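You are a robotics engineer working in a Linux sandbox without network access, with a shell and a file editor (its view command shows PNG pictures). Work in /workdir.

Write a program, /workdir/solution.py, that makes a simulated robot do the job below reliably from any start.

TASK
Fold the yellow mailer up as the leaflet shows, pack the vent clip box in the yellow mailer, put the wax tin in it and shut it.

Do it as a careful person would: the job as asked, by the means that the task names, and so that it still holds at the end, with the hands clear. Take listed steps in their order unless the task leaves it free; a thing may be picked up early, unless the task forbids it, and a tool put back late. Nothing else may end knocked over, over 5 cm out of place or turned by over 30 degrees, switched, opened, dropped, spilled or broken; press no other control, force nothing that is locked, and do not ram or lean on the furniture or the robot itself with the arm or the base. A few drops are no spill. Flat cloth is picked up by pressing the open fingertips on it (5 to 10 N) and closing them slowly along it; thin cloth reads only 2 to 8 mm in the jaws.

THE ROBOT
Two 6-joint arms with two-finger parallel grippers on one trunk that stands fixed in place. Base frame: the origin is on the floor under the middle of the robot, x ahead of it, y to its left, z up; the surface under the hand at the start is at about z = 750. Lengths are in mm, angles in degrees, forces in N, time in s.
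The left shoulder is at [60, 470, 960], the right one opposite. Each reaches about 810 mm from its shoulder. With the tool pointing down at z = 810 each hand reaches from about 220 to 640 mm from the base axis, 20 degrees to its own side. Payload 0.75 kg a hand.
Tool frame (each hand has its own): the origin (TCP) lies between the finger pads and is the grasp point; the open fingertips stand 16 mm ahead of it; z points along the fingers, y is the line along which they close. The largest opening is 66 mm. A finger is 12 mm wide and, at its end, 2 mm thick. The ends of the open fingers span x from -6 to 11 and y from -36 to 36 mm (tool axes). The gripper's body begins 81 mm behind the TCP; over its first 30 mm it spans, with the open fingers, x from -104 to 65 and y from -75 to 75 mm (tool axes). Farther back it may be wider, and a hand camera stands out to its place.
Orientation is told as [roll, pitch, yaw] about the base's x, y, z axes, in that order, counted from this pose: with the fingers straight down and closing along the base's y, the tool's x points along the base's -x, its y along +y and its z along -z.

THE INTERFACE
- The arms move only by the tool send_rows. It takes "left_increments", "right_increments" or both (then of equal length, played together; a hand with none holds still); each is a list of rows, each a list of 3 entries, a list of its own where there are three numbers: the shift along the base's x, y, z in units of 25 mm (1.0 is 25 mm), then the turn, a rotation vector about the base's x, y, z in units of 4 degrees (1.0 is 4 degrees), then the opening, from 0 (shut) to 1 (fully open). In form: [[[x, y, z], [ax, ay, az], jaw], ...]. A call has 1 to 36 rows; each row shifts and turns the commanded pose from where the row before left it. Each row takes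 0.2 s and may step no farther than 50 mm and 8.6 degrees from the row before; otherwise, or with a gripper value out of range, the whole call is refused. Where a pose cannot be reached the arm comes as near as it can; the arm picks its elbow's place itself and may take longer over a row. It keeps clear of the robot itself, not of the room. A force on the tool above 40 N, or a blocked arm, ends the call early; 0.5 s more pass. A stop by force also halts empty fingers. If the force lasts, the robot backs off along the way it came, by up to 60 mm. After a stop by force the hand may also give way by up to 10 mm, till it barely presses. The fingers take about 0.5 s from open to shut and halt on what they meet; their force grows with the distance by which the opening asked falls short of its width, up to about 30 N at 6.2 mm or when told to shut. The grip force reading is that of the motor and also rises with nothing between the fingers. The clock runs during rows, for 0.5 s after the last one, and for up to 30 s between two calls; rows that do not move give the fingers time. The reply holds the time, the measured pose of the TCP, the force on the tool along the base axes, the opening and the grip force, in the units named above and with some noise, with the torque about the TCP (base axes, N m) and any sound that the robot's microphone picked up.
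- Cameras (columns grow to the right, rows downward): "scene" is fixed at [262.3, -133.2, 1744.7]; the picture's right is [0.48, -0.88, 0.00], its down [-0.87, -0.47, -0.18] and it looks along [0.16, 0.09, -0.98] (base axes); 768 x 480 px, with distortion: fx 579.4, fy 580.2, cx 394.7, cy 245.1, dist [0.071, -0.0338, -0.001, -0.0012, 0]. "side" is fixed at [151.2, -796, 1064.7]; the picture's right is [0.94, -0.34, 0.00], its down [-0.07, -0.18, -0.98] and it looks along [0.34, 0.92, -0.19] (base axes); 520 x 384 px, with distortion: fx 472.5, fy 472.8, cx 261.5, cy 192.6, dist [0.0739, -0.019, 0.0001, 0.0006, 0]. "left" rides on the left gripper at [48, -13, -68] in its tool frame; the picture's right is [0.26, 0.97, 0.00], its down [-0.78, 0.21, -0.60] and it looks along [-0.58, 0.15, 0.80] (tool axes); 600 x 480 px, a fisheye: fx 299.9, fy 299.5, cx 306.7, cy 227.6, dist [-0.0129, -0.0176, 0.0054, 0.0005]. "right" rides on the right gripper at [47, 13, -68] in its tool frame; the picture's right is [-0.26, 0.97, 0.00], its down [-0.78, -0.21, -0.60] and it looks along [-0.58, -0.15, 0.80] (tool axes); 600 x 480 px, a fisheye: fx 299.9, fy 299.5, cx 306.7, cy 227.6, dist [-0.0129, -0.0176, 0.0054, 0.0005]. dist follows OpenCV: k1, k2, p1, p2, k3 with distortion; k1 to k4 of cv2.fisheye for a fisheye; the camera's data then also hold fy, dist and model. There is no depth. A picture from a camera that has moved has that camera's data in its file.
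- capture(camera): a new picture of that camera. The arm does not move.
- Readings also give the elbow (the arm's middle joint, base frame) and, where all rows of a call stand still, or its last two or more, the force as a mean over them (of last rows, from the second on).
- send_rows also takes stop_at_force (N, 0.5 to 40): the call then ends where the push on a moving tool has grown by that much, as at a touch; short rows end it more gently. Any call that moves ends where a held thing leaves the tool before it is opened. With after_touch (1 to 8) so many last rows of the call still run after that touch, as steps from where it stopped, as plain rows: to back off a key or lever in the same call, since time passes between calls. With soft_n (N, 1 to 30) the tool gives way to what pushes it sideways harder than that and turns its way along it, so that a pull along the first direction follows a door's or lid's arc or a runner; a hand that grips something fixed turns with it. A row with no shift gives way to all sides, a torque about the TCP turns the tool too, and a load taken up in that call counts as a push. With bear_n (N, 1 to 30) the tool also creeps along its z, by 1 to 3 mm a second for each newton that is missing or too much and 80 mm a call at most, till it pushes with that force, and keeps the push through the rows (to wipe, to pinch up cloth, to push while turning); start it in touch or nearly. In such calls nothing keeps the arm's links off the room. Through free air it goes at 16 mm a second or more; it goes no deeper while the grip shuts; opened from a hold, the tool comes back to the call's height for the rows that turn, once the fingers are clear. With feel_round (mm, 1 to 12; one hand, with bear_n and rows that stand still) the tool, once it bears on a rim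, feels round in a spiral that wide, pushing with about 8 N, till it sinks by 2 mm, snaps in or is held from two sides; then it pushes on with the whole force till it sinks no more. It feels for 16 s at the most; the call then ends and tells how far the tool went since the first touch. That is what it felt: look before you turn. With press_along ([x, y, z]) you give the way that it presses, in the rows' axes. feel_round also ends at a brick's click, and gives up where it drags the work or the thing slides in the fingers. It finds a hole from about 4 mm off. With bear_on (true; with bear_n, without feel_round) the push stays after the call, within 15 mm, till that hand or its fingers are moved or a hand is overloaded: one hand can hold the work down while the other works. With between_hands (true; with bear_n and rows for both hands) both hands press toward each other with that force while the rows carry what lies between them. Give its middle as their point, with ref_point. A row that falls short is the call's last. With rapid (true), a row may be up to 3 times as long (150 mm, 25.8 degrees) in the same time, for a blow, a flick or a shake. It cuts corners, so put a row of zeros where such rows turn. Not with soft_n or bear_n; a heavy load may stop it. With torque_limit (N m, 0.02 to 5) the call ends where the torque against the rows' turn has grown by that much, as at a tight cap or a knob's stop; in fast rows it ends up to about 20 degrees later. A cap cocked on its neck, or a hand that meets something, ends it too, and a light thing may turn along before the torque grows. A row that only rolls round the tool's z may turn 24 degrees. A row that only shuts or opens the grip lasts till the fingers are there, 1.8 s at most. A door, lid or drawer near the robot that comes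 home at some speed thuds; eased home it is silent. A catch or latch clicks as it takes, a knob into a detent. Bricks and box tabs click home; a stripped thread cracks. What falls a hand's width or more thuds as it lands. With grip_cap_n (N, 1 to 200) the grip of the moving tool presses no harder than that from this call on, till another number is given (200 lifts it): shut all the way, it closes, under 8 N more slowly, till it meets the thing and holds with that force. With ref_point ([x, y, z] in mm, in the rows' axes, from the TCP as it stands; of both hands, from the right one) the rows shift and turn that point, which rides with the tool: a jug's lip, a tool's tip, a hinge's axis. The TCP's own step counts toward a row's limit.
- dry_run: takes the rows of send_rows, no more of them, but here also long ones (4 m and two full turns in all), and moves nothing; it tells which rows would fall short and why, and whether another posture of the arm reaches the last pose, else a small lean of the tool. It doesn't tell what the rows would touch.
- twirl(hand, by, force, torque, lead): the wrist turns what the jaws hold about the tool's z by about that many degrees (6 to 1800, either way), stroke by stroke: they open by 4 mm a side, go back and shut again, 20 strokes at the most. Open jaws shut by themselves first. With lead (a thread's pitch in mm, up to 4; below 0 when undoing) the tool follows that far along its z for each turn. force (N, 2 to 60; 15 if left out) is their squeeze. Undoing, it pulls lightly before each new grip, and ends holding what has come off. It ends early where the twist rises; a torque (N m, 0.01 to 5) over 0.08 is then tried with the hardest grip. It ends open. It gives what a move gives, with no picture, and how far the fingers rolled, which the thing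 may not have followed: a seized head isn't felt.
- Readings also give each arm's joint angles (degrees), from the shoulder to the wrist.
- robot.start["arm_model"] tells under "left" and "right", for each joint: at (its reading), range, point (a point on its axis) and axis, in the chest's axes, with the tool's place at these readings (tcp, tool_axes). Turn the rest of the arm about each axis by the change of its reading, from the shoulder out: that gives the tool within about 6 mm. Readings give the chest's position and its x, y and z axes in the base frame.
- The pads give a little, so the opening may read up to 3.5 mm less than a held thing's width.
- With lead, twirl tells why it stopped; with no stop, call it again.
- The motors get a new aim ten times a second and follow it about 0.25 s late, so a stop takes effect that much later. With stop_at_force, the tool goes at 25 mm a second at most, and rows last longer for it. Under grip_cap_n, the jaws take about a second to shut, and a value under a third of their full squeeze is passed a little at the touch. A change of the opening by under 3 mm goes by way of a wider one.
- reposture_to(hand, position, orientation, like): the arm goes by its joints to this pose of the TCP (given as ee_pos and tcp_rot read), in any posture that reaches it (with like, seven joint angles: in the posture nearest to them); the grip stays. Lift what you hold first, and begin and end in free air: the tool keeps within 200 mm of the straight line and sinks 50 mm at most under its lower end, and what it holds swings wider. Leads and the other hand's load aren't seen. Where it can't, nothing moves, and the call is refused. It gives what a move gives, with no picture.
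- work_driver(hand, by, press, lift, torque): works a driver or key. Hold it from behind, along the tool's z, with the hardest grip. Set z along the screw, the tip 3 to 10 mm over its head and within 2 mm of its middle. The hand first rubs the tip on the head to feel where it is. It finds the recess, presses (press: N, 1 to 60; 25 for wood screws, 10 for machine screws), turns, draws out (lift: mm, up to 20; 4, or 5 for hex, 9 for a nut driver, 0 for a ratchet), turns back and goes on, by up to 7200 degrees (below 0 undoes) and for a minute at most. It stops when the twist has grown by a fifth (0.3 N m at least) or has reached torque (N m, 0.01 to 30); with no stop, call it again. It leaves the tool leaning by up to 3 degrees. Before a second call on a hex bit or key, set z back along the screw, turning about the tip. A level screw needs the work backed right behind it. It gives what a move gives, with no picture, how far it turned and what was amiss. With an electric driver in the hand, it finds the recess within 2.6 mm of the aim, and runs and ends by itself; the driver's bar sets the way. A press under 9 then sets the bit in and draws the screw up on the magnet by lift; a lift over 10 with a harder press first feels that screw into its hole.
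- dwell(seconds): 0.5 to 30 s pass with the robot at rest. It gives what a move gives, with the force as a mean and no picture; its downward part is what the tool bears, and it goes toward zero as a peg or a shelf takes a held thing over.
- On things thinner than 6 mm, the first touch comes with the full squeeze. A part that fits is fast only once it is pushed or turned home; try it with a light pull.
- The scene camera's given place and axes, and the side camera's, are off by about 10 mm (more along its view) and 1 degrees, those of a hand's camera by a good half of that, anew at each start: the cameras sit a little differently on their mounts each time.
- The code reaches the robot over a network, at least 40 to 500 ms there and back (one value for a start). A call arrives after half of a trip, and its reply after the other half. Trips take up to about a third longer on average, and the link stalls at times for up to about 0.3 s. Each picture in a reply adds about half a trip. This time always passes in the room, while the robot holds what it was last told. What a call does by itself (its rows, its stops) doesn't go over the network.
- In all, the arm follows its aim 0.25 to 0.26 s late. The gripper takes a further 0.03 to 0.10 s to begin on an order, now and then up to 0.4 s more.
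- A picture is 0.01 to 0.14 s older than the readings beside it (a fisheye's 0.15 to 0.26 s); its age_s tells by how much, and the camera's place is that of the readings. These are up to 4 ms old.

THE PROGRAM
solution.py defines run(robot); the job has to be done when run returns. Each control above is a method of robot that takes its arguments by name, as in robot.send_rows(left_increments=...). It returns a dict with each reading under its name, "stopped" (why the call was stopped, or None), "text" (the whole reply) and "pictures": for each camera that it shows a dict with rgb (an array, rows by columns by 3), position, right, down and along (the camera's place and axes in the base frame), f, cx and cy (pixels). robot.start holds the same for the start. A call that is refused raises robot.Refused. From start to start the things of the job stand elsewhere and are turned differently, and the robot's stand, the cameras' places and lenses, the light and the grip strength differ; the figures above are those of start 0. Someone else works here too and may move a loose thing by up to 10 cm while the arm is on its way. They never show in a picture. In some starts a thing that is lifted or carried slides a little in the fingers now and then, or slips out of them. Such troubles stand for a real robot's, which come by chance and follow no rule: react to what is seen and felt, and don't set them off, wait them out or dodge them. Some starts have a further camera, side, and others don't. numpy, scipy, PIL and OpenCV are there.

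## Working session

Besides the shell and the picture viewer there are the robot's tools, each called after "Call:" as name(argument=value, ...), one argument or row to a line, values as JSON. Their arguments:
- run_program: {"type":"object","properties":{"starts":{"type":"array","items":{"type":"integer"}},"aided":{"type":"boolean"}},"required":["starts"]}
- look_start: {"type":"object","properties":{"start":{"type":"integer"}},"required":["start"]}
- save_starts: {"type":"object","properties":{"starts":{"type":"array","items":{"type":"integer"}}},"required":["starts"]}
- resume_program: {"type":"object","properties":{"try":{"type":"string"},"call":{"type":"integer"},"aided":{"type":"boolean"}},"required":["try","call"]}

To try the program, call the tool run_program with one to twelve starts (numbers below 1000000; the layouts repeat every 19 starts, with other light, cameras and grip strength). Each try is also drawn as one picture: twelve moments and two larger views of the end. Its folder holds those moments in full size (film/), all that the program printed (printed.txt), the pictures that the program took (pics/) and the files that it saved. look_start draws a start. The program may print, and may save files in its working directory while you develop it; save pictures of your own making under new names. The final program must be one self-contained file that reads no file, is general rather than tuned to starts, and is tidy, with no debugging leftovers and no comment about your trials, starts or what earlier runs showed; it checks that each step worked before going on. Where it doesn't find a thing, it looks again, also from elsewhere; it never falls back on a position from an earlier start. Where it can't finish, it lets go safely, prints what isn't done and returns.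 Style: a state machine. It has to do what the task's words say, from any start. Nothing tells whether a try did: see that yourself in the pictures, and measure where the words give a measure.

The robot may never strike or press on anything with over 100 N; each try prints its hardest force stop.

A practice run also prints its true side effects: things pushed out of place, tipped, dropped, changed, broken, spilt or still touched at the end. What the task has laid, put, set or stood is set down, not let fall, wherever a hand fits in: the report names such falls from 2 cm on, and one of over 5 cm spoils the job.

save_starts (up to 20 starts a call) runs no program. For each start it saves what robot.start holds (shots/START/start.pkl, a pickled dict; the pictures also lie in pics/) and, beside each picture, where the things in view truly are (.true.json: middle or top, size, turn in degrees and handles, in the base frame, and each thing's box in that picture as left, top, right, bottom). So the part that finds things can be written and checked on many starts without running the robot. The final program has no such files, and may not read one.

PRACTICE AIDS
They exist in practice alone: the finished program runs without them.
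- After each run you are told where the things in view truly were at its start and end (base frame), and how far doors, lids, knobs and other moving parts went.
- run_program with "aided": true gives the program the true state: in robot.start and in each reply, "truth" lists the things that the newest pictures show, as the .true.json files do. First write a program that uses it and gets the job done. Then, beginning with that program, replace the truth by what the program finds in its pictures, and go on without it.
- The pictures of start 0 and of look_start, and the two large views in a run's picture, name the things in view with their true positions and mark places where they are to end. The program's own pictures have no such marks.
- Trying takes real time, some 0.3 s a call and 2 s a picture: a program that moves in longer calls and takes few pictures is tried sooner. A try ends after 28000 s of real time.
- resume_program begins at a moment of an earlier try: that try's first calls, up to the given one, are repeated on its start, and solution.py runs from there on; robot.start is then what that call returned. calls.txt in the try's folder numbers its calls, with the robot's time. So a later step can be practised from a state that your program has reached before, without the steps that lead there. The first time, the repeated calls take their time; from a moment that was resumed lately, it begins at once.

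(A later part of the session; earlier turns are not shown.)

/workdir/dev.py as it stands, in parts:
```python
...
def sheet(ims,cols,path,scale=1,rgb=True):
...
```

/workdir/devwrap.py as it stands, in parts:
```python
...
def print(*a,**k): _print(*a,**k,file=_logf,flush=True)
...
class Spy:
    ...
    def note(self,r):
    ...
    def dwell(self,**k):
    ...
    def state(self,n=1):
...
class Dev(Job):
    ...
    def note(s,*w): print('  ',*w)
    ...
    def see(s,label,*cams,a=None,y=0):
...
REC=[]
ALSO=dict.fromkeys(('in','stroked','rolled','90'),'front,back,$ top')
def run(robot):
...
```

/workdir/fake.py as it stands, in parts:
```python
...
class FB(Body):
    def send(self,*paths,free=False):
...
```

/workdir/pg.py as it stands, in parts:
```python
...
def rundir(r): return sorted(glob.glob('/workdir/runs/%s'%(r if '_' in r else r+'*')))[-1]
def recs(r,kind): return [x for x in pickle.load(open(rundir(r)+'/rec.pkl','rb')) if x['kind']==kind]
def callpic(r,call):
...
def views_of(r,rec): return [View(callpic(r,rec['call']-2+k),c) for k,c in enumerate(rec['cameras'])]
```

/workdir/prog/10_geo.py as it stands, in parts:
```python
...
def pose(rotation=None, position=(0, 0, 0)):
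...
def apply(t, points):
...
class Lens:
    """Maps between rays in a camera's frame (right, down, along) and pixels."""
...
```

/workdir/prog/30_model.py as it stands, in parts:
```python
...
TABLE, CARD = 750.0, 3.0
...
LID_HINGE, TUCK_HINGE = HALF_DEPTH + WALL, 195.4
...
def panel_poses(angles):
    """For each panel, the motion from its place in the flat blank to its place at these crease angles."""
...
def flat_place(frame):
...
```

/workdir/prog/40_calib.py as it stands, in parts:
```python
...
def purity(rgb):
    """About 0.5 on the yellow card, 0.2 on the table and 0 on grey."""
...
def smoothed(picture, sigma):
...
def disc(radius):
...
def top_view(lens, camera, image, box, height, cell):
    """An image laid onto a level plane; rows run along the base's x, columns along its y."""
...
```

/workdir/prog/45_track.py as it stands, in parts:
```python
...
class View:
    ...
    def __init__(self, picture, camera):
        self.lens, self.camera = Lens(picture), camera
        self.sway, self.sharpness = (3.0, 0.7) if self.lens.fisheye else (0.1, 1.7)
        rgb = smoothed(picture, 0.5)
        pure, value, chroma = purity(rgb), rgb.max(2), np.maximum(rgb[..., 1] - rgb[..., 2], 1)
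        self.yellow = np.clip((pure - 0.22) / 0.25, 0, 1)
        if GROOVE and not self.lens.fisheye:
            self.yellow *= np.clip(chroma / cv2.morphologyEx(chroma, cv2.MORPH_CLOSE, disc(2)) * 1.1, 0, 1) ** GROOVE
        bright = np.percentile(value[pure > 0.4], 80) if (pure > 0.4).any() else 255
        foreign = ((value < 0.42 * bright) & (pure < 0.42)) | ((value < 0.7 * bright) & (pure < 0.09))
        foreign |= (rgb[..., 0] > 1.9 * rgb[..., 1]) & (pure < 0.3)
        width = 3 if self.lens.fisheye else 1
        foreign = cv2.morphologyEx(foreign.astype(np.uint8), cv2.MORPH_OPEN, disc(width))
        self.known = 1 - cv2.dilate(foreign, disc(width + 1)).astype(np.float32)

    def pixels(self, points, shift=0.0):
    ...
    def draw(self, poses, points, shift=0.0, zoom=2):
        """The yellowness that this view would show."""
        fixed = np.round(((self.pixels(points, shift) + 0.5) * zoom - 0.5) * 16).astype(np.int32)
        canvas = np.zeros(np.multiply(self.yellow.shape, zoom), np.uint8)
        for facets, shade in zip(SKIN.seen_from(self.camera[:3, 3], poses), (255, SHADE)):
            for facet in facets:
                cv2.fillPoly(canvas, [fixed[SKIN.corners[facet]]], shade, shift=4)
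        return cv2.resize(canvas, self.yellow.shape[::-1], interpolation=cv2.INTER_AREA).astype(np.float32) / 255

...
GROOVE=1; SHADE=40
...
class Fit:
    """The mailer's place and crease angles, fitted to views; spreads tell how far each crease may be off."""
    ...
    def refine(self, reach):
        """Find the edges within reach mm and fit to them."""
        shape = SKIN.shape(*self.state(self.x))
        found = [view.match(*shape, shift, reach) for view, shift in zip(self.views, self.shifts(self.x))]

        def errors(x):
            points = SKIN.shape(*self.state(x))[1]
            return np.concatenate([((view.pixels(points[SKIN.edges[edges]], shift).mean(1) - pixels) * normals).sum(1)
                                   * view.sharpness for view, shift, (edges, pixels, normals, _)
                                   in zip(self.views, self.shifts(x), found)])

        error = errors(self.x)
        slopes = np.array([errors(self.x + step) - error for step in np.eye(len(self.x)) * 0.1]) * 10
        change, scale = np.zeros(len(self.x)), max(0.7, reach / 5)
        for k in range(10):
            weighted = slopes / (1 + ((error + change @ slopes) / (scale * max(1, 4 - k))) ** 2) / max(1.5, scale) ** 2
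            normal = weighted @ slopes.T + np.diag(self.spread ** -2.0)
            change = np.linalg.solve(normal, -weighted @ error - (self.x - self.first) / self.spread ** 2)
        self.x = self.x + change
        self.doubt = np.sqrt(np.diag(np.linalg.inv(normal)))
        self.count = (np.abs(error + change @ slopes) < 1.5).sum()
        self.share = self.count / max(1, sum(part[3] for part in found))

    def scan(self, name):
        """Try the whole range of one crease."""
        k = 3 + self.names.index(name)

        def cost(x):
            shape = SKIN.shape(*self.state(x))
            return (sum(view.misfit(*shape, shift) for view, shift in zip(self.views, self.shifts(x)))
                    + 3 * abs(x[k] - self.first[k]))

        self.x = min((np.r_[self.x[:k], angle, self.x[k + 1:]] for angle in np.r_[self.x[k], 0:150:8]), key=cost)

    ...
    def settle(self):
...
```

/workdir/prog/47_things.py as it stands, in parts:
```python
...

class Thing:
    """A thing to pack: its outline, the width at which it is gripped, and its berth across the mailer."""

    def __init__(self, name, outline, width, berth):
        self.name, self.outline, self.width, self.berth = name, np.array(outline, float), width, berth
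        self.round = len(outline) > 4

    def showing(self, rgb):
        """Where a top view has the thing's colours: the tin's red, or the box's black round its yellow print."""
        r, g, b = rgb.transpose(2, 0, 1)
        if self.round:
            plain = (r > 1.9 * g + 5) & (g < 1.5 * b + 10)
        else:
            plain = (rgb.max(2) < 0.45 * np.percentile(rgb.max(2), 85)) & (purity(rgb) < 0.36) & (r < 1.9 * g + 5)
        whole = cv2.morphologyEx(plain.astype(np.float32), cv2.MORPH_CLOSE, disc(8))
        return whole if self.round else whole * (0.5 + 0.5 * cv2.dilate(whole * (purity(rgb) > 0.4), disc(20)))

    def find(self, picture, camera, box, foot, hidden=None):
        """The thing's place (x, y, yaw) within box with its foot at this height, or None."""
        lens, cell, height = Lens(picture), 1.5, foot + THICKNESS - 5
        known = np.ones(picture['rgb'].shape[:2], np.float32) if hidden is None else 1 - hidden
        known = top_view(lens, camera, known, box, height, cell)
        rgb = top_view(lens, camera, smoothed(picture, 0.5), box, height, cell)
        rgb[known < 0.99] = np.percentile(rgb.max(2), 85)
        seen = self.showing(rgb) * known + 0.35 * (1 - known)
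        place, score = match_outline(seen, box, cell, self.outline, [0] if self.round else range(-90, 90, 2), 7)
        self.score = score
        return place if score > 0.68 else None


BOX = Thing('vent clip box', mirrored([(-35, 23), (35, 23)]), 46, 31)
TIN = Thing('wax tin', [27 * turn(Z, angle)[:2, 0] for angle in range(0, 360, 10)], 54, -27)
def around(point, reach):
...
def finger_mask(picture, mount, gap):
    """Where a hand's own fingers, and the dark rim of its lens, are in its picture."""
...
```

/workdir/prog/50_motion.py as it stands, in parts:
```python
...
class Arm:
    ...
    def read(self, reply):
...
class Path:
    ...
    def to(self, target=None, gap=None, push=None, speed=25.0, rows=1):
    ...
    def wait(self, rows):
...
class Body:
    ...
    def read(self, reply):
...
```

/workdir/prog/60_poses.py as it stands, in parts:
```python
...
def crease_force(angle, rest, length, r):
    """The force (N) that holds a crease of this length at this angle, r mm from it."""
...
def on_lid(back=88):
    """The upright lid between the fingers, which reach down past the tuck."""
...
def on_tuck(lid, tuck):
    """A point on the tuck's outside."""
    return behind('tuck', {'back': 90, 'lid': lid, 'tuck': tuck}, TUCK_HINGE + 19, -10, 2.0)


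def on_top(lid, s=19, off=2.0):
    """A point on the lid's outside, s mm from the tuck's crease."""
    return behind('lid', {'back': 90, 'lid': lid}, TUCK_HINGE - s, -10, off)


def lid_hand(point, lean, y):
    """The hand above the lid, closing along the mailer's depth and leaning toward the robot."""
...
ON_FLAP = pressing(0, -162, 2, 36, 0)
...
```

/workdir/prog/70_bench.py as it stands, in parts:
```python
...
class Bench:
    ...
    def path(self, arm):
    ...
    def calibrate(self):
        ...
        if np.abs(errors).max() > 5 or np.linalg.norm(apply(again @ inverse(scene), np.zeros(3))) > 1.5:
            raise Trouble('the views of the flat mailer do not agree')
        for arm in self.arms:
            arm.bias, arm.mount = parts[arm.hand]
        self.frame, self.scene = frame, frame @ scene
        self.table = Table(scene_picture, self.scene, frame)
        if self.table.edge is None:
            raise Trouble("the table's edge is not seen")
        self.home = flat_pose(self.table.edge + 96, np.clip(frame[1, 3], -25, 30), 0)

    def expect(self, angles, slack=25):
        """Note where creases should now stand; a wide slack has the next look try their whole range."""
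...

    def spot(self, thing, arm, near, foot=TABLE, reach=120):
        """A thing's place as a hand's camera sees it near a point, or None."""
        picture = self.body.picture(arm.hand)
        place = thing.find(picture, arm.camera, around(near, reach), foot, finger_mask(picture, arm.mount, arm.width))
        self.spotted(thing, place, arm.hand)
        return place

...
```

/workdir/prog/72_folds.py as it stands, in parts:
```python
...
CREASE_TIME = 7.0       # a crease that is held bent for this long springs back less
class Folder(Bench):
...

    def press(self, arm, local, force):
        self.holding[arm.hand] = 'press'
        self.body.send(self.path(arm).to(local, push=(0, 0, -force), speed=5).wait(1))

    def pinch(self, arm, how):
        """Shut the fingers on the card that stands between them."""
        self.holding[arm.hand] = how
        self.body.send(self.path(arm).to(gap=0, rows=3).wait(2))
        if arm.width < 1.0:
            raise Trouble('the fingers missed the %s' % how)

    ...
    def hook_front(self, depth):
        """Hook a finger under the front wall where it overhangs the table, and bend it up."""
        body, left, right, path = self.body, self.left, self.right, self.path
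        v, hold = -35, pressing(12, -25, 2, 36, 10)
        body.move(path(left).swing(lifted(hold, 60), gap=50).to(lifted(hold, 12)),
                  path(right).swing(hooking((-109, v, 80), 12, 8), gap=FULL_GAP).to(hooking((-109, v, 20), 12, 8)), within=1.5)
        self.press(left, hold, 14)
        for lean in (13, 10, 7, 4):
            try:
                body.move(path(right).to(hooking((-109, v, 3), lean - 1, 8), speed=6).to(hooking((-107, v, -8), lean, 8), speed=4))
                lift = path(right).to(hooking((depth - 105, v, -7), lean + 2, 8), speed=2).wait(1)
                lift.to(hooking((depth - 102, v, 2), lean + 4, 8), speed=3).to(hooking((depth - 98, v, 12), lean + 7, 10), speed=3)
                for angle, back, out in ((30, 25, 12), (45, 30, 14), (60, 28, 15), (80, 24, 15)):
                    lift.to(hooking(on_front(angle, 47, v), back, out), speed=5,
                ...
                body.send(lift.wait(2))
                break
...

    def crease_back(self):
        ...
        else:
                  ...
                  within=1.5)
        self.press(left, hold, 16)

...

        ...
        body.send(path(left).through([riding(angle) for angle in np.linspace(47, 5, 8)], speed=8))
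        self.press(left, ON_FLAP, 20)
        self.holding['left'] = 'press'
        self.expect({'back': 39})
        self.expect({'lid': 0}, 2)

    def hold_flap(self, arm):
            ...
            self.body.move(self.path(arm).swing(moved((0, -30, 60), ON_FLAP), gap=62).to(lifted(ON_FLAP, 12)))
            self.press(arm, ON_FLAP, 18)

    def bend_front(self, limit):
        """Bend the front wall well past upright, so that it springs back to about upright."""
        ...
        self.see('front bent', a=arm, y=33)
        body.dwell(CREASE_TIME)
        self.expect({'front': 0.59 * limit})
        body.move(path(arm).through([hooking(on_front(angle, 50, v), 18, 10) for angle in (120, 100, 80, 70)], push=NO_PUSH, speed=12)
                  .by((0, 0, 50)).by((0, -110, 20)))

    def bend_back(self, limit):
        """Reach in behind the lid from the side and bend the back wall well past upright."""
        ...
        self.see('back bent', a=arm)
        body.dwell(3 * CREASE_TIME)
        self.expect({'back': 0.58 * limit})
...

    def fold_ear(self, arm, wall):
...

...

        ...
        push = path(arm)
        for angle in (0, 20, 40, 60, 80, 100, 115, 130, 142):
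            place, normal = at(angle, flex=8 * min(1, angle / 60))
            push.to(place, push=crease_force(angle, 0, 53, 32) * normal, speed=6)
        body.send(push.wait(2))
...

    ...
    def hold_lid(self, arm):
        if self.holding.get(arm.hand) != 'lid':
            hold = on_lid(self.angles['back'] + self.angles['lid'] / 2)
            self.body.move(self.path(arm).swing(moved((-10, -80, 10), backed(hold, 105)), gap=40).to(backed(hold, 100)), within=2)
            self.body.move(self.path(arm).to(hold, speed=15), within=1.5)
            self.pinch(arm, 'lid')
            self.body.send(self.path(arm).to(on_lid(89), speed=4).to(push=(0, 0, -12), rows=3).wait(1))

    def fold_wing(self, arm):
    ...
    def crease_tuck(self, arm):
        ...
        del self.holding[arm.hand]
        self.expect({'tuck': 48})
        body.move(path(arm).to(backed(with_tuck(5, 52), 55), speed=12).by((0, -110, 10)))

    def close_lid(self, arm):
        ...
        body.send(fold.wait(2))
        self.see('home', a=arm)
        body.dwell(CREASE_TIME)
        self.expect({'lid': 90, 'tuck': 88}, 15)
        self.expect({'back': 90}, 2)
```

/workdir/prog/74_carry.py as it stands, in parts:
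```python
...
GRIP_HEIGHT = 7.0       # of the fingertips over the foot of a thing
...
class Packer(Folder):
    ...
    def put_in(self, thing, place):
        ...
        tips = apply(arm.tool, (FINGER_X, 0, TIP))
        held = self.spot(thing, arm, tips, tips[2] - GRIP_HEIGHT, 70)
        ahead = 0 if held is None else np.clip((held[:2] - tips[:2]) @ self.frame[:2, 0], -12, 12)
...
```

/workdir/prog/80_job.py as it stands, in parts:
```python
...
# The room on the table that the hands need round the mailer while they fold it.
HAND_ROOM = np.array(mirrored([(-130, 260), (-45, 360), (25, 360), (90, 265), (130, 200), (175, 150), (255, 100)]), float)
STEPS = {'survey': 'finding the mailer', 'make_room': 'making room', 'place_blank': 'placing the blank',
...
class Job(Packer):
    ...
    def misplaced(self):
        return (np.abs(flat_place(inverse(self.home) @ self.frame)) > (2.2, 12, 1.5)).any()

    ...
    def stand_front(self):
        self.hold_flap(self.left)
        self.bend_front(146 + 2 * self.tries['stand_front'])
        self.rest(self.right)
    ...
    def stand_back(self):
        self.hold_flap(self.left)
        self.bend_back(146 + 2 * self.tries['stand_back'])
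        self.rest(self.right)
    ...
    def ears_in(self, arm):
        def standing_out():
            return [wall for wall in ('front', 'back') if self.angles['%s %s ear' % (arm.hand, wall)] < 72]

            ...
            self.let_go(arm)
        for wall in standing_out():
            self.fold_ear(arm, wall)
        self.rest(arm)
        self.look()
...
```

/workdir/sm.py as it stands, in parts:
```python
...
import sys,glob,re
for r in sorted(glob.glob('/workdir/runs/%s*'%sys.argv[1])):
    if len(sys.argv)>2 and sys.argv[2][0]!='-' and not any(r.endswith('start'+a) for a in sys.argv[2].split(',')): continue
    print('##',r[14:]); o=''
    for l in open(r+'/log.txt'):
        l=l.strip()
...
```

View /workdir/pics/a.png

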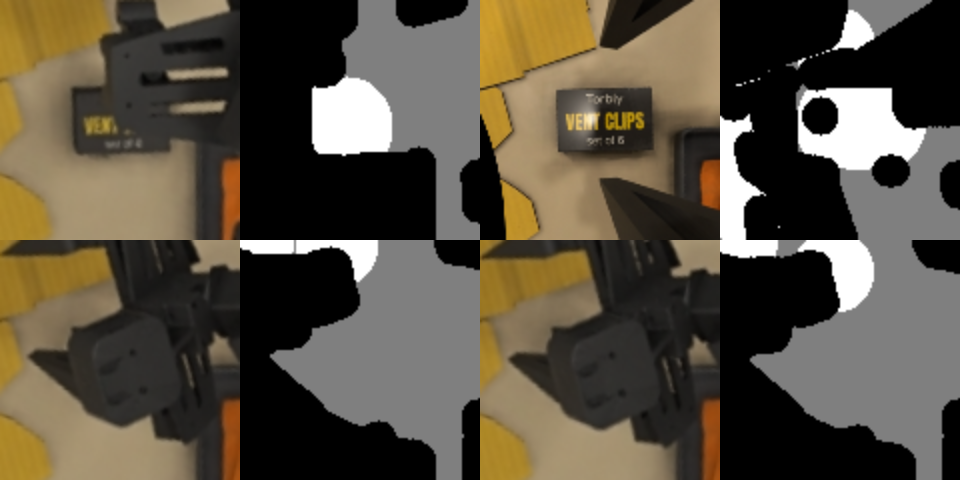

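View /workdir/pics/b.png

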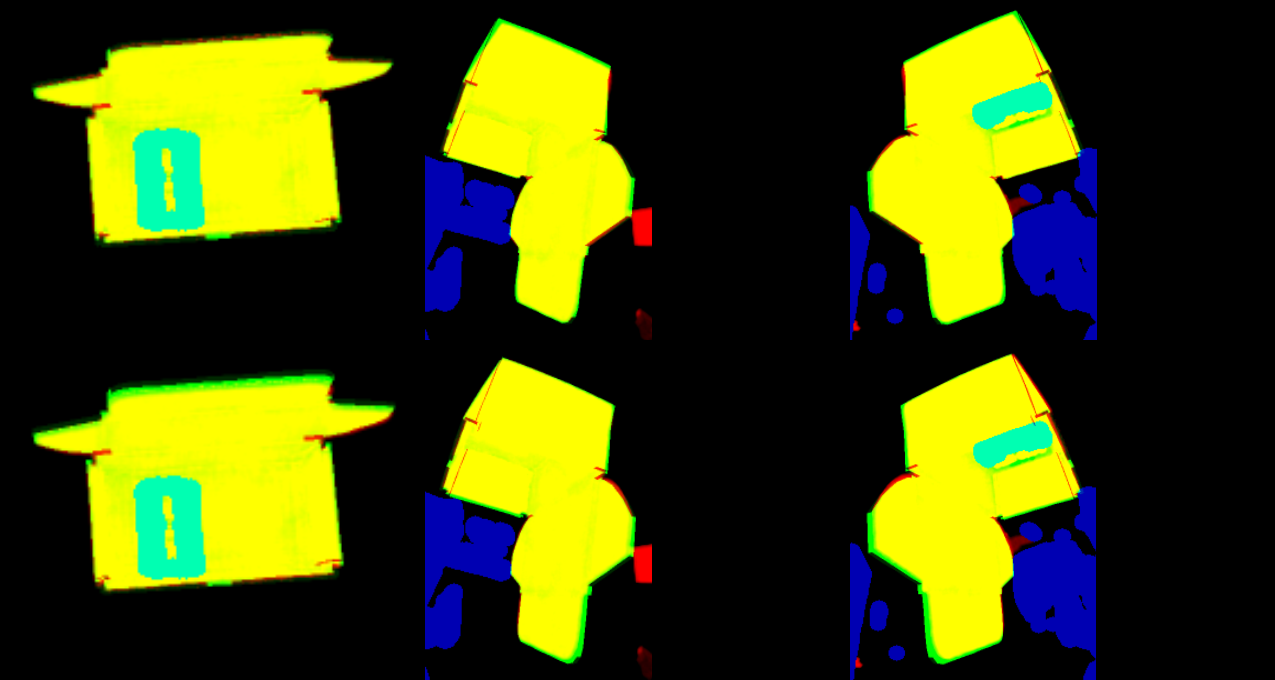

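```bash
cd /workdir; cat > k8.py <<'E'
exec(open('pg.py').read())
np.set_printoptions(precision=1,suppress=True)
for R in ('052_start15','052_start1','052_start8','050_start0'):
    L=recs(R,'look')
    for st in ('lift_back','stand_back','right_side','pack_tin'):
        x=[x for x in L if x['state']==st][-1]; V=views_of(R,x); F,A,fr=x['truth']; o=[]
        for v in V:
            v.sway=.01; f=Fit([v],F,A,{}); [f.refine(r) for r in (8,5,3)]; e1=f.x[:3]-flat_place(F)
            f=Fit([v],F,A,{'back':20,'front':20}); [f.refine(r) for r in (8,5,3)]
            o.append('%s %s'%(e1[:2],np.r_[f.x[0]-F[0,3],f.x[3]-A['back'],f.x[4]-A['front']]))
        print(R[4:],st,'' if 'back' in fr and 'lid' in fr else '?',*o,sep=' | ')
    p=callpic(R,2); print('  scene cam cal-nominal',x['cameras'][0][:3,3]-p['position'],p['position'])
E
python3 k8.py
```

```text
start15 | lift_back | ? | [-1.  0.] [-0.3  1.8  0.3] | [-0.6 -0.4] [-1.5 -0.8 -3. ] | [-1.5 -3.1] [-1.6 -1.  -1. ]
start15 | stand_back | ? | [-0.8  0.2] [-0.6  0.5 -0.2] | [ 0.1 -0.5] [-1.5 -1.2 -3. ] | [-1.6  3.1] [-1.9 -1.2  0.3]
start15 | right_side | ? | [-1.2  0.2] [ 1.7  2.  -2.2] | [-0.  -0.1] [-0.4  0.   0.6] | [-1.2  0.5] [-3.1 -1.1  2.1]
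start15 | pack_tin | ? | [-1.2 -0. ] [-0.8  0.5  0. ] | [-0.2 -0.5] [-1.  -1.1  0.8] | [-2.1 -0.9] [-2.   1.1  0.3]
  scene cam cal-nominal [-14.2   1.2  -8.4] [256.8, 91.1, 1751.4]
start1 | lift_back | ? | [-0.1  0. ] [ 0.3  1.1 -0.9] | [-0.5 -0.5] [ 0.1  0.4 -1.3] | [1.9 1.8] [1.8 0.  0.8]
start1 | stand_back | ? | [0.6 1.4] [ 0.4 -0.   0.4] | [ 0.7 -0.4] [-0.6 -0.9 -1.3] | [2.  3.7] [ 2.1 -1.2 -0.3]
start1 | right_side | ? | [0.4 0.7] [ 0.9  0.6 -0.2] | [ 1.2 -1.5] [ 1.4 -0.1 -0.2] | [2.3 2.5] [ 1.9 -0.3  0.3]
start1 | pack_tin | ? | [0.6 0.6] [0.6 0.1 0.2] | [ 1.2 -1.9] [ 1.  -0.4 -0. ] | [1.8 2.1] [1.6 0.2 0.2]
  scene cam cal-nominal [-12.9   1.6   9.1] [173.9, -385.5, 1859.1]
start8 | lift_back | ? | [-0.5  0.3] [ 0.   1.9 -1.6] | [-0.7 -1.2] [-1.8 -0.8 -2.2] | [ 1.5 -2.3] [ 1.6 -0.8  2.5]
start8 | stand_back | ? | [0.  0.5] [ 0.4  0.3 -0.4] | [-0.5 -1. ] [-2.  -1.  -4.3] | [1.3 5. ] [ 0.8 -1.1  0.7]
start8 | right_side | ? | [0.6 0.5] [1.1 0.6 0.4] | [ 1.3 -1.5] [ 0.8 -0.3  1.1] | [2.3 0.8] [ 1.9 -0.6  0.7]
start8 | pack_tin | ? | [0.8 0.5] [ 1.2  0.3 -0.3] | [ 1.4 -1. ] [ 1.  -0.2  0.7] | [ 1.8 -0.6] [ 1.  -0.9  0.8]
  scene cam cal-nominal [-11.7   3.2  19.6] [49.3, -159.9, 1701.6]
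start0 | lift_back | ? | [-0.4  0.2] [-0.1  0.5 -1. ] | [ 0.6 -0.7] [-0.6 -0.9 -2.1] | [1.9 1. ] [ 1.8 -0.7  1.1]
start0 | stand_back | ? | [-0.7  0.4] [-0.2  0.6 -0.6] | [ 0.8 -0.3] [ 0.5 -0.3 -4.8] | [1.3 2.2] [ 1.4 -0.6 -0.5]
start0 | right_side | ? | [-0.8  0.3] [ 0.6  0.9 -1.3] | [ 1.6 -1.5] [ 1.3 -0.7  0. ] | [1.4 2. ] [ 1.4 -0.3 -0.1]
start0 | pack_tin | ? | [-0.7  0.4] [ 0.9  1.  -1.5] | [ 1.3 -1.8] [ 1.2 -0.7 -0.2] | [1.8 2.4] [ 2.3 -0.4 -0.8]
  scene cam cal-nominal [-4.3 -4.3  4.3] [262.3, -133.2, 1744.7]
```

```bash
cd /workdir; cat > k9.py <<'E'
exec(open('pg.py').read())
np.set_printoptions(precision=1,suppress=True)
import collections
E=collections.defaultdict(list)
def top(F,A): return apply(F@panel_poses(A)['lid'],(LID_HINGE+72,0,1.5))
for R in ('052_start15','052_start1','052_start8','050_start0','051_start14'):
    for x in recs(R,'look'):
        if x['state'] not in ('stand_front','stand_back','right_side','pack_box','pack_tin','right_wing','left_wing','fold_tuck'): continue
        V=views_of(R,x); F,A,fr=x['truth']
        for name in ('asis','lid0','lid0+84','nogroove','shade255'):
            a=dict(x['angles']); s=dict(x['slack']); GROOVE=1; SHADE=40
            if name!='asis': a['lid']=0; s.pop('lid',0)
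            if name=='lid0+84' and s.get('front')==3: a['front']=a['back']=84
            if name=='nogroove': GROOVE=0; W=views_of(R,x)
            else: W=V
            if name=='shade255': SHADE=255
            f=Fit(W,x['frame'],a,s).settle(); G,B=f.state(f.x)
            E[name].append(np.r_[f.x[:3]-flat_place(F),B['front']-A['front'],B['back']-A['back'],(top(G,B)-top(F,A))[0],f.share*10])
    print(R,{k:np.array(v[-6:])[:,0].mean().round(1) for k,v in E.items()})
for k,v in E.items(): v=np.array(v); print(k,len(v),'mean',v.mean(0),'sd',v.std(0),'max',np.abs(v).max(0))
E
time python3 k9.py
```

```text
052_start15 {'asis': np.float64(-4.2), 'lid0': np.float64(-3.4), 'lid0+84': np.float64(-3.0), 'nogroove': np.float64(-3.3), 'shade255': np.float64(-0.3)}
052_start1 {'asis': np.float64(0.9), 'lid0': np.float64(1.0), 'lid0+84': np.float64(1.1), 'nogroove': np.float64(1.1), 'shade255': np.float64(0.5)}
052_start8 {'asis': np.float64(0.9), 'lid0': np.float64(0.9), 'lid0+84': np.float64(1.0), 'nogroove': np.float64(1.0), 'shade255': np.float64(1.0)}
050_start0 {'asis': np.float64(0.4), 'lid0': np.float64(0.7), 'lid0+84': np.float64(1.0), 'nogroove': np.float64(0.7), 'shade255': np.float64(2.7)}
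051_start14 {'asis': np.float64(0.4), 'lid0': np.float64(0.6), 'lid0+84': np.float64(0.8), 'nogroove': np.float64(0.6), 'shade255': np.float64(2.3)}
asis 54 mean [-0.5  0.5  0.   0.3  0.1 -1.1  7.9] sd [1.9 0.3 0.2 1.8 1.7 1.2 0.4] max [5.1 1.1 0.4 5.7 4.4 3.2 8.7]
lid0 54 mean [-0.1  0.5  0.  -0.1  1.4 -1.3  7.8] sd [1.5 0.4 0.2 1.6 1.2 1.5 0.4] max [4.5 1.4 0.6 6.1 4.3 4.8 8.7]
lid0+84 54 mean [-0.   0.5  0.  -0.2  1.4 -1.3  7.8] sd [1.4 0.3 0.2 1.5 1.2 1.5 0.4] max [4.2 1.3 0.7 6.1 4.3 4.6 8.8]
nogroove 54 mean [-0.1  0.5  0.  -0.1  1.3 -1.3  7.8] sd [1.5 0.3 0.2 1.5 1.2 1.5 0.4] max [4.4 1.3 0.7 5.9 4.3 4.6 8.6]
shade255 54 mean [ 0.7  0.4  0.   2.1  2.3 -2.5  8.2] sd [1.1 0.4 0.2 1.1 1.1 1.7 0.5] max [4.7 1.2 0.6 3.9 4.9 5.4 9.4]
real	1m54.629s
user	1m54.469s
sys	0m1.713s
```

```bash
cd /workdir; cat > k10.py <<'E'
exec(open('pg.py').read())
ims=[]
for R in ('052_start15','050_start0','052_start1'):
    x=[x for x in recs(R,'look') if x['state']=='pack_tin'][-1]; V=views_of(R,x); F,A,fr=x['truth']
    for k,r in((0,26),(1,45)):
        v=V[k]; c=v.pixels(apply(F,(-47,85,45))).astype(int); p=callpic(R,x['call']-2+k)['rgb']
        sl=np.s_[c[1]-r:c[1]+r,c[0]-r:c[0]+r]
        ims+=[cv2.resize(p[sl],(280,280),interpolation=cv2.INTER_NEAREST),cv2.resize((v.yellow[sl]*255).astype(np.uint8),(280,280),interpolation=cv2.INTER_NEAREST)]
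sheet(ims,4,'pics/a.png')
E
python3 k10.py
```

```text
(no output)
```

View /workdir/pics/a.png

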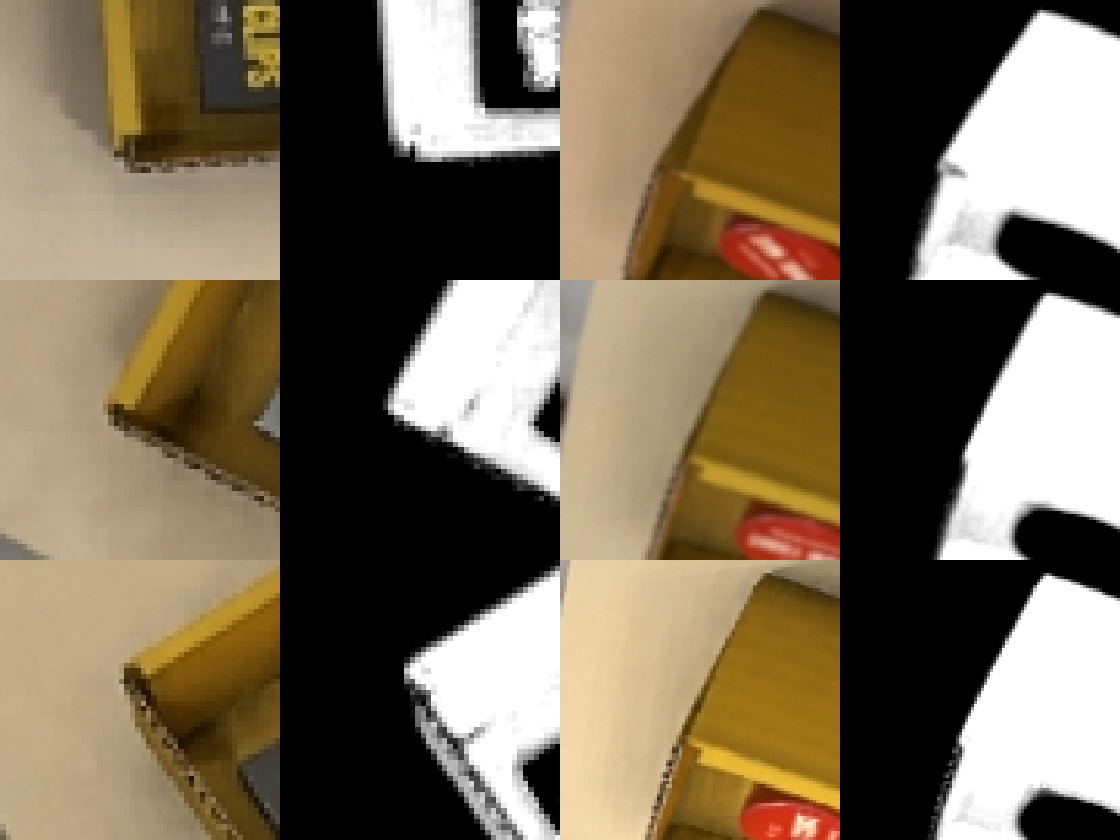

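```bash
cd /workdir; cat > k9.py <<'E'
exec(open('pg.py').read())
np.set_printoptions(precision=1,suppress=True)
import collections
E=collections.defaultdict(list)
def top(F,A): return apply(F@panel_poses(A)['lid'],(LID_HINGE+72,0,1.5))
VAR=eval(sys.argv[1])
for R in ('052_start15','052_start1','052_start8','050_start0','050_start14'):
    for x in recs(R,'look'):
        if x['state'] in ('place_blank','shut_lid') or R=='050_start14' and x['call']>245: continue
        V=views_of(R,x); F,A,fr=x['truth']
        for name in VAR:
            a=dict(x['angles']); s=dict(x['slack']); a['lid']=0; s.pop('lid',0)
            sh,sw,hs,SHADE=name
            V[0].sharpness=sh
            for v in V[1:]: v.sway=sw; v.sharpness=hs
            f=Fit(V,x['frame'],a,s).settle(); G,B=f.state(f.x)
            ears=[B[n]-A[n] for n in s if 'ear' in n and n in fr] or [0]
            E[name].append(np.r_[f.x[:3]-flat_place(F),B['front']-A['front'] if 'front' in fr else 0,B['back']-A['back'] if 'back' in fr else 0,max(ears,key=abs),f.share*10])
for k,v in E.items(): v=np.array(v); print(k,len(v),'mean',v.mean(0),'sd',v.std(0),'max',np.abs(v).max(0))
E
(python3 k9.py "[(1.7,3,.7,40),(1.0,3,.7,40),(1.0,1,.7,40),(1.0,3,1,40)]" & python3 k9.py "[(1.7,3,.7,128),(1.0,3,.7,100),(.7,1.5,1,40),(1,1.5,1,100)]"; wait)
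```

```text
(1.7, 3, 0.7, 128) 95 mean [ 0.3  0.3  0.1  0.4  0.9 -0.4  8.7] sd [1.  0.5 0.2 1.4 1.2 4.7 0.4] max [ 4.8  1.5  0.8  5.9  4.2 19.   9.7]
(1.0, 3, 0.7, 100) 95 mean [-0.   0.3  0.  -0.2  0.8  1.   8.8] sd [0.8 0.5 0.2 1.1 1.1 1.8 0.4] max [ 2.6  1.5  0.4  9.3  4.1 12.   9.4]
(0.7, 1.5, 1, 40) 95 mean [-0.1  0.3  0.  -0.1  0.6  0.9  8.1] sd [0.9 0.5 0.2 0.5 1.1 1.7 0.5] max [ 3.3  1.5  0.5  2.6  4.3 10.8  9.2]
(1, 1.5, 1, 100) 95 mean [ 0.   0.3  0.  -0.1  0.7  1.   8.3] sd [0.8 0.5 0.2 0.4 1.1 1.7 0.5] max [ 2.4  1.4  0.5  2.3  4.3 10.4  9.2]
(1.7, 3, 0.7, 40) 95 mean [-0.2  0.3  0.  -0.4  0.8  0.9  8. ] sd [1.2 0.5 0.2 1.8 1.1 1.8 0.4] max [ 4.5  1.4  0.6  9.5  4.3 12.3  9.1]
(1.0, 3, 0.7, 40) 95 mean [-0.1  0.3  0.  -0.2  0.7  0.9  8.4] sd [0.9 0.5 0.2 1.2 1.1 1.8 0.4] max [ 3.1  1.5  0.6  9.6  3.9 12.   9.2]
(1.0, 1, 0.7, 40) 95 mean [-0.1  0.2  0.  -0.1  0.7  1.   8.4] sd [1.1 0.4 0.2 0.8 1.  1.8 0.4] max [ 3.7  1.4  0.4  4.4  3.8 12.4  9.3]
(1.0, 3, 1, 40) 95 mean [-0.1  0.3  0.  -0.2  0.7  0.9  8. ] sd [0.8 0.5 0.2 0.5 1.1 1.6 0.5] max [2.8 1.7 0.4 3.5 4.3 9.5 9. ]
```

```bash
cd /workdir; python3 - <<'E'
s=open('prog/45_track.py').read()
s=s.replace("        self.sway, self.sharpness = (3.0, 0.7) if self.lens.fisheye else (0.1, 1.7)\n","        self.sway = 2.0 if self.lens.fisheye else 0.1       # by how many pixels the whole picture may be off\n")
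s=s.replace("""        if GROOVE and not self.lens.fisheye:
            self.yellow *= np.clip(chroma / cv2.morphologyEx(chroma, cv2.MORPH_CLOSE, disc(2)) * 1.1, 0, 1) ** GROOVE
""","""        if not self.lens.fisheye:
            self.yellow *= np.clip(chroma / cv2.morphologyEx(chroma, cv2.MORPH_CLOSE, disc(2)) * 1.1, 0, 1)
""").replace("(255, SHADE)","(255, 100)").replace("\nGROOVE=1; SHADE=40\n","\n")
s=s.replace("""                                   * view.sharpness for view,""","""                                   for view,""")
open('prog/45_track.py','w').write(s)
s=open('prog/47_things.py').read()
a=s.index("        r, g, b = rgb.transpose"); b=s.index("    def find")
s=s[:a]+'''        r, g, b = rgb.transpose(2, 0, 1)
        if self.round:
            return closed((r > 1.9 * g + 5) & (g < 1.5 * b + 10), 8)
        pure, value = purity(rgb), rgb.max(2) / np.percentile(rgb.max(2), 85)
        black = (value < 0.45) & (pure < 0.36) & (r < 1.9 * g + 5)
        table = np.percentile(np.clip(pure[value > 0.6], 0, 0.2), 60)
        plain = black | (pure < 0.5 * table) & (closed(black, 20) > 0)
        whole = np.maximum(plain, closed(plain, 7) * cv2.dilate(np.float32(pure > 0.3), disc(3)))
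        return closed(whole, 2) * (0.5 + 0.5 * cv2.dilate(whole * (pure > 0.4), disc(22)))

'''+s[b:]
s=s.replace('''class Thing:''','''def closed(mask, radius):
    return cv2.morphologyEx(np.float32(mask), cv2.MORPH_CLOSE, disc(radius))


class Thing:''')
s=s.replace("        rgb[known < 0.99] = np.percentile(rgb.max(2), 85)\n","        rgb[known < 0.99] = np.percentile(rgb[known >= 0.99], 80, axis=0)\n")
open('prog/47_things.py','w').write(s)
E
cat > k11.py <<'E'
exec(open('pg.py').read())
np.set_printoptions(precision=0,suppress=True)
ims=[]; out=[]
for R in [os.path.basename(d) for a in sys.argv[1:] for d in sorted(glob.glob('runs/%s*'%a))]:
    for x in recs(R,'spot'):
        T=BOX if x['thing']==BOX.name else TIN
        if x['true'] is None: continue
        p=callpic(R,x['call']); sc=x['cam']=='scene'
        line=[l for l in open(rundir(R)+'/log.txt') if l.startswith('   spot%d '%x['call'])][0]; z=float(line.split('true[')[1].split()[2])-8.5
        box=(270,620,-420,420) if sc else around(x['true']+(10,-10,0),120 if z<752 else 75)
        hid=None if sc else finger_mask(p,x['mount'],x['width'])
        t=time.time(); pl=T.find(p,x['camera'],box,z,hid); t=time.time()-t
        e=None if pl is None else np.r_[pl[:2]-x['true'][:2],0 if T.round else (pl[2]-x['true'][2]+90)%180-90]
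        out.append((T.round,sc,z>770,T.score,*(e if e is not None else [np.nan]*3)))
        if e is None or np.abs(e).max()>4 or T.score<.75:
            print(R,x['call'],T.name[-3:],x['cam'],'z%.0f'%z,e,'%.2f'%T.score,'%.1fs'%t)
            rgb=top_view(Lens(p),x['camera'],smoothed(p,.5),around(x['true'],75),z+12,1.5); ims+=[cv2.resize(rgb.astype(np.uint8),(150,150)),cv2.resize((T.showing(rgb)*255).astype(np.uint8),(150,150))]
out=np.array(out,float); np.set_printoptions(precision=2)
for k in np.unique(out[:,:3],axis=0): o=out[(out[:,:3]==k).all(1),3:]; print(k,len(o),np.nanmedian(o,0),np.nanstd(o,0))
if ims: sheet(ims[:32],8,'pics/a.png')
E
python3 k11.py 050 052
```

```text
050_start14 316 tin right z830 None 0.61 0.0s
052_start1 26 box scene z750 [-2. -5.  0.] 0.80 0.4s
052_start1 73 tin scene z750 None 0.25 0.0s
052_start15 50 box scene z750 [1. 0. 6.] 0.78 0.4s
052_start4 44 box scene z750 None 0.40 0.4s
052_start4 63 box scene z750 None 0.58 0.4s
052_start4 84 box scene z750 None 0.58 0.4s
052_start4 104 box scene z750 None 0.40 0.4s
[0. 0. 0.] 19 [ 0.87 -0.5   2.   -0.82] [0.05 0.67 1.64 1.01]
[0. 0. 1.] 5 [ 0.79 -0.5   0.5  -1.69] [0.02 0.73 0.73 0.9 ]
[0. 1. 0.] 26 [ 0.8   0.57 -0.46 -0.69] [0.13 1.04 1.38 1.93]
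[1. 0. 0.] 14 [ 0.95 -0.5   0.5   0.  ] [0.01 0.93 1.16 0.  ]
[1. 0. 1.] 5 [ 0.87 -2.    0.5   0.  ] [0.1 0.  0.  0. ]
[1. 1. 0.] 24 [0.94 0.41 0.4  0.  ] [0.14 0.71 0.98 0.  ]
```

```bash
cd /workdir; python3 - <<'E'
import re
def sub(f,*pairs):
    s=open('prog/'+f).read()
    for a,b in zip(pairs[::2],pairs[1::2]):
        assert a in s,(f,a); s=s.replace(a,b)
    open('prog/'+f,'w').write(s)
sub('47_things.py',"def find(self, picture, camera, box, foot, hidden=None):","def find(self, picture, camera, box, foot, hidden=None, least=0.68):","score > 0.68","score > least")
sub('70_bench.py',"def spot(self, thing, arm, near, foot=TABLE, reach=120):","def spot(self, thing, arm, near, foot=TABLE, reach=120, least=0.65):",
 "        place = thing.find(picture, arm.camera, around(near, reach), foot, finger_mask(picture, arm.mount, arm.width))",
 "        fingers = finger_mask(picture, arm.mount, arm.width)\n        place = thing.find(picture, arm.camera, around(near, reach), foot, fingers, least)",
 "self.table.edge + 96, np.clip(frame[1, 3], -25, 30)","self.table.edge + 95, np.clip(frame[1, 3], -10, 30)")
sub('74_carry.py',"tips[2] - GRIP_HEIGHT, 70)","tips[2] - GRIP_HEIGHT, 70, 0.55)")
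sub('45_track.py',"for angle in np.r_[self.x[k], 0:150:8]), key=cost)","for angle in angles), key=cost)","""        k = 3 + self.names.index(name)
""","""        k = 3 + self.names.index(name)
        angles = np.r_[self.x[k], 2:95 if name == 'lid' else 150:8]
""")
sub('72_folds.py',"        self.expect({'lid': 0}, 2)\n","","body.dwell(3 * CREASE_TIME)","body.dwell(CREASE_TIME)",
"""            hold = on_lid(self.angles['back'] + self.angles['lid'] / 2)
""","""            hold = on_lid(self.angles['back'])
""",
"""            self.body.send(self.path(arm).to(on_lid(89), speed=4).to(push=(0, 0, -12), rows=3).wait(1))
""","""            upright = pose(on_lid(86)[:3, :3], on_lid(89)[:3, 3])
            self.body.send(self.path(arm).to(push=(0, 0, -8), rows=3).to(upright, push=(0, 0, -12), speed=4, rows=2).wait(1))
""",
"        self.expect({'tuck': 48})\n","        self.expect({'tuck': 48})\n        self.expect({'lid': 0}, 3)\n",
"""        self.see('home', a=arm)
        body.dwell(CREASE_TIME)
        self.expect({'lid': 90, 'tuck': 88}, 15)
        self.expect({'back': 90}, 2)""","""        self.see('home', a=arm)
        body.send(path(arm).to(lid_hand(on_top(91), 30, -24.7), speed=4).to(lid_hand(on_top(91), 30, -13.7), gap=26, rows=6).wait(2))
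        self.see('squared', a=arm)
        body.dwell(CREASE_TIME)
        body.send(path(arm).to(lid_hand(on_top(91), 30, -20.7), gap=40, rows=3))
        self.expect({'lid': 90, 'tuck': 88})
        self.expect({'back': 90, 'front': 86}, 3)""",
"""        for angle in (0, 20, 40, 60, 80, 100, 115, 130, 142):""","""        for angle in (-5, 20, 40, 60, 80, 100, 115, 130, 142):""",
"push=crease_force(angle, 0, 53, 32) * normal","push=crease_force(max(angle, 0), 0, 53, 32) * normal",
"        self.expect({'front': 0.59 * limit})\n","        self.expect({'front': 0.59 * limit})\n        self.expect({'left front ear': -5, 'right front ear': -5}, 4)\n",
"self.press(left, ON_FLAP, 20)\n        self.holding['left'] = 'press'\n","self.press(left, ON_FLAP, 22)\n","self.press(arm, ON_FLAP, 18)","self.press(arm, ON_FLAP, 22)")
sub('60_poses.py',"TUCK_HINGE + 19, -10, 2.0)","TUCK_HINGE + 19, -18, 2.0)","TUCK_HINGE - s, -10, off)","TUCK_HINGE - s, -18, off)")
sub('80_job.py',"self.bend_front(146 + 2 *","self.bend_front(144 + 2 *","self.bend_back(146 + 2 *","self.bend_back(144 + 2 *","(2.2, 12, 1.5)","(2.8, 12, 1.8)",
"""        for wall in standing_out():
            self.fold_ear(arm, wall)
""","""        if standing_out():
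            self.fold_ear(arm, standing_out()[0])
""","ear' % (arm.hand, wall)] < 72]","ear' % (arm.hand, wall)] < 76]")
sub('../devwrap.py',"'front,back,$ top')","'front,back,$ top'); ALSO['squared']='front,back,lid'")
E
cat > forces.py <<'E'
import pickle,glob,sys,numpy as np
for r in sorted(glob.glob('/workdir/runs/%s*'%sys.argv[1])):
    lab={x['call']:x['label'] for x in pickle.load(open(r+'/rec.pkl','rb')) if x['kind']=='path'}; o={}
    for c,k,rep in pickle.load(open(r+'/moves.pkl','rb')):
        f=max(np.linalg.norm(rep[h+'_ft_force']) for h in('left','right')); l=lab.get(c,'?'); o[l]=max(o.get(l,0),f)
    print(r[14:],' '.join('%s %.0f'%x for x in o.items() if x[1]>24))
E
python3 forces.py 052; python3 fake.py -10 2>&1 | grep -E "shut_lid/|other|!!|q5|reach|BIG|stand "|uniq; python3 fake.py 10 2>&1 | grep -E "shut_lid/|!!|q5|reach|BIG"|uniq
```

```text
052_start1 ? 32 place_blank 26 lift_front 29 lift_back 34 stand_front 34 stand_back 33 right_ears 33 left_ears 32 left_side 28 right_side 33 shut_lid 25
052_start15 ? 35 lift_front 29 lift_back 35 stand_front 37 stand_back 34 right_ears 34 left_ears 33
052_start4 
052_start8 ? 27 lift_back 28 stand_front 29 stand_back 28 right_ears 28 left_ears 35 right_side 25
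  lift_front/hook_front r: f+-front 2@4/7; rail-stand 4@4/7; f--front 5@4/7   
  lift_front/hook_front r: rail-stand 4@0/28   
  lift_back/crease_back r: rail-stand 2@28/30   
  lift_back/crease_back r: rail-stand 1@2/53   
  stand_front/bend_front r: rail-stand 6@0/27; d405-other d405 11@24/27   
  stand_front/bend_front r: f+-front -2@4/15; d405-other d405 15@0/15   
  right_side/seat_tabs r: rail-other rail 11@8/11   
  right_side/seat_tabs r: rail-other rail 11@0/7   
  right_side/seat_tabs r: rail-other rail 11@8/11   
  right_side/seat_tabs r: rail-other rail 11@0/7   
  right_side/seat_tabs r: rail-other rail 11@8/11   
  right_side/seat_tabs r: rail-other rail 11@0/7   
  shut_lid/close_lid r: f+-tuck 3@22/24   
```

```bash
cd /workdir; cat > ed.py <<'E'
def sub(f,*pairs):
    s=open('/workdir/prog/'+f).read()
    for a,b in zip(pairs[::2],pairs[1::2]):
        assert a in s,(f,a); s=s.replace(a,b)
    open('/workdir/prog/'+f,'w').write(s)
def between(f,a,b,new):
    s=open('/workdir/prog/'+f).read(); i=s.index(a); j=s.index(b,i) if b else len(s)
    open('/workdir/prog/'+f,'w').write(s[:i]+new+s[j:])
E
python3 - <<'E'
from ed import *
between('72_folds.py',"    def press(","    def pinch(",'''    def press(self, arm, local, force):
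        """Hold the card down with the fingertips, so that the force reads about this much."""
        self.holding[arm.hand] = 'press'
        self.body.send(self.path(arm).to(local, push=(0, 0, 14 - force), speed=5).wait(2))
        more = np.clip(force - arm.force[2], -6, 12)
        self.body.send(self.path(arm).to(push=(0, 0, 14 - force - more), rows=2).wait(1))
        self.note('press', more, arm.force[2])

''')
sub('72_folds.py',"on_top(91), 30,","on_top(91), 24,","self.press(left, hold, 14)","self.press(left, hold, 27)","self.press(left, hold, 16)","self.press(left, hold, 29)","ON_FLAP, 22)","ON_FLAP, 31)")
E
python3 b2.py -n 28
```

```text
(no output)
```

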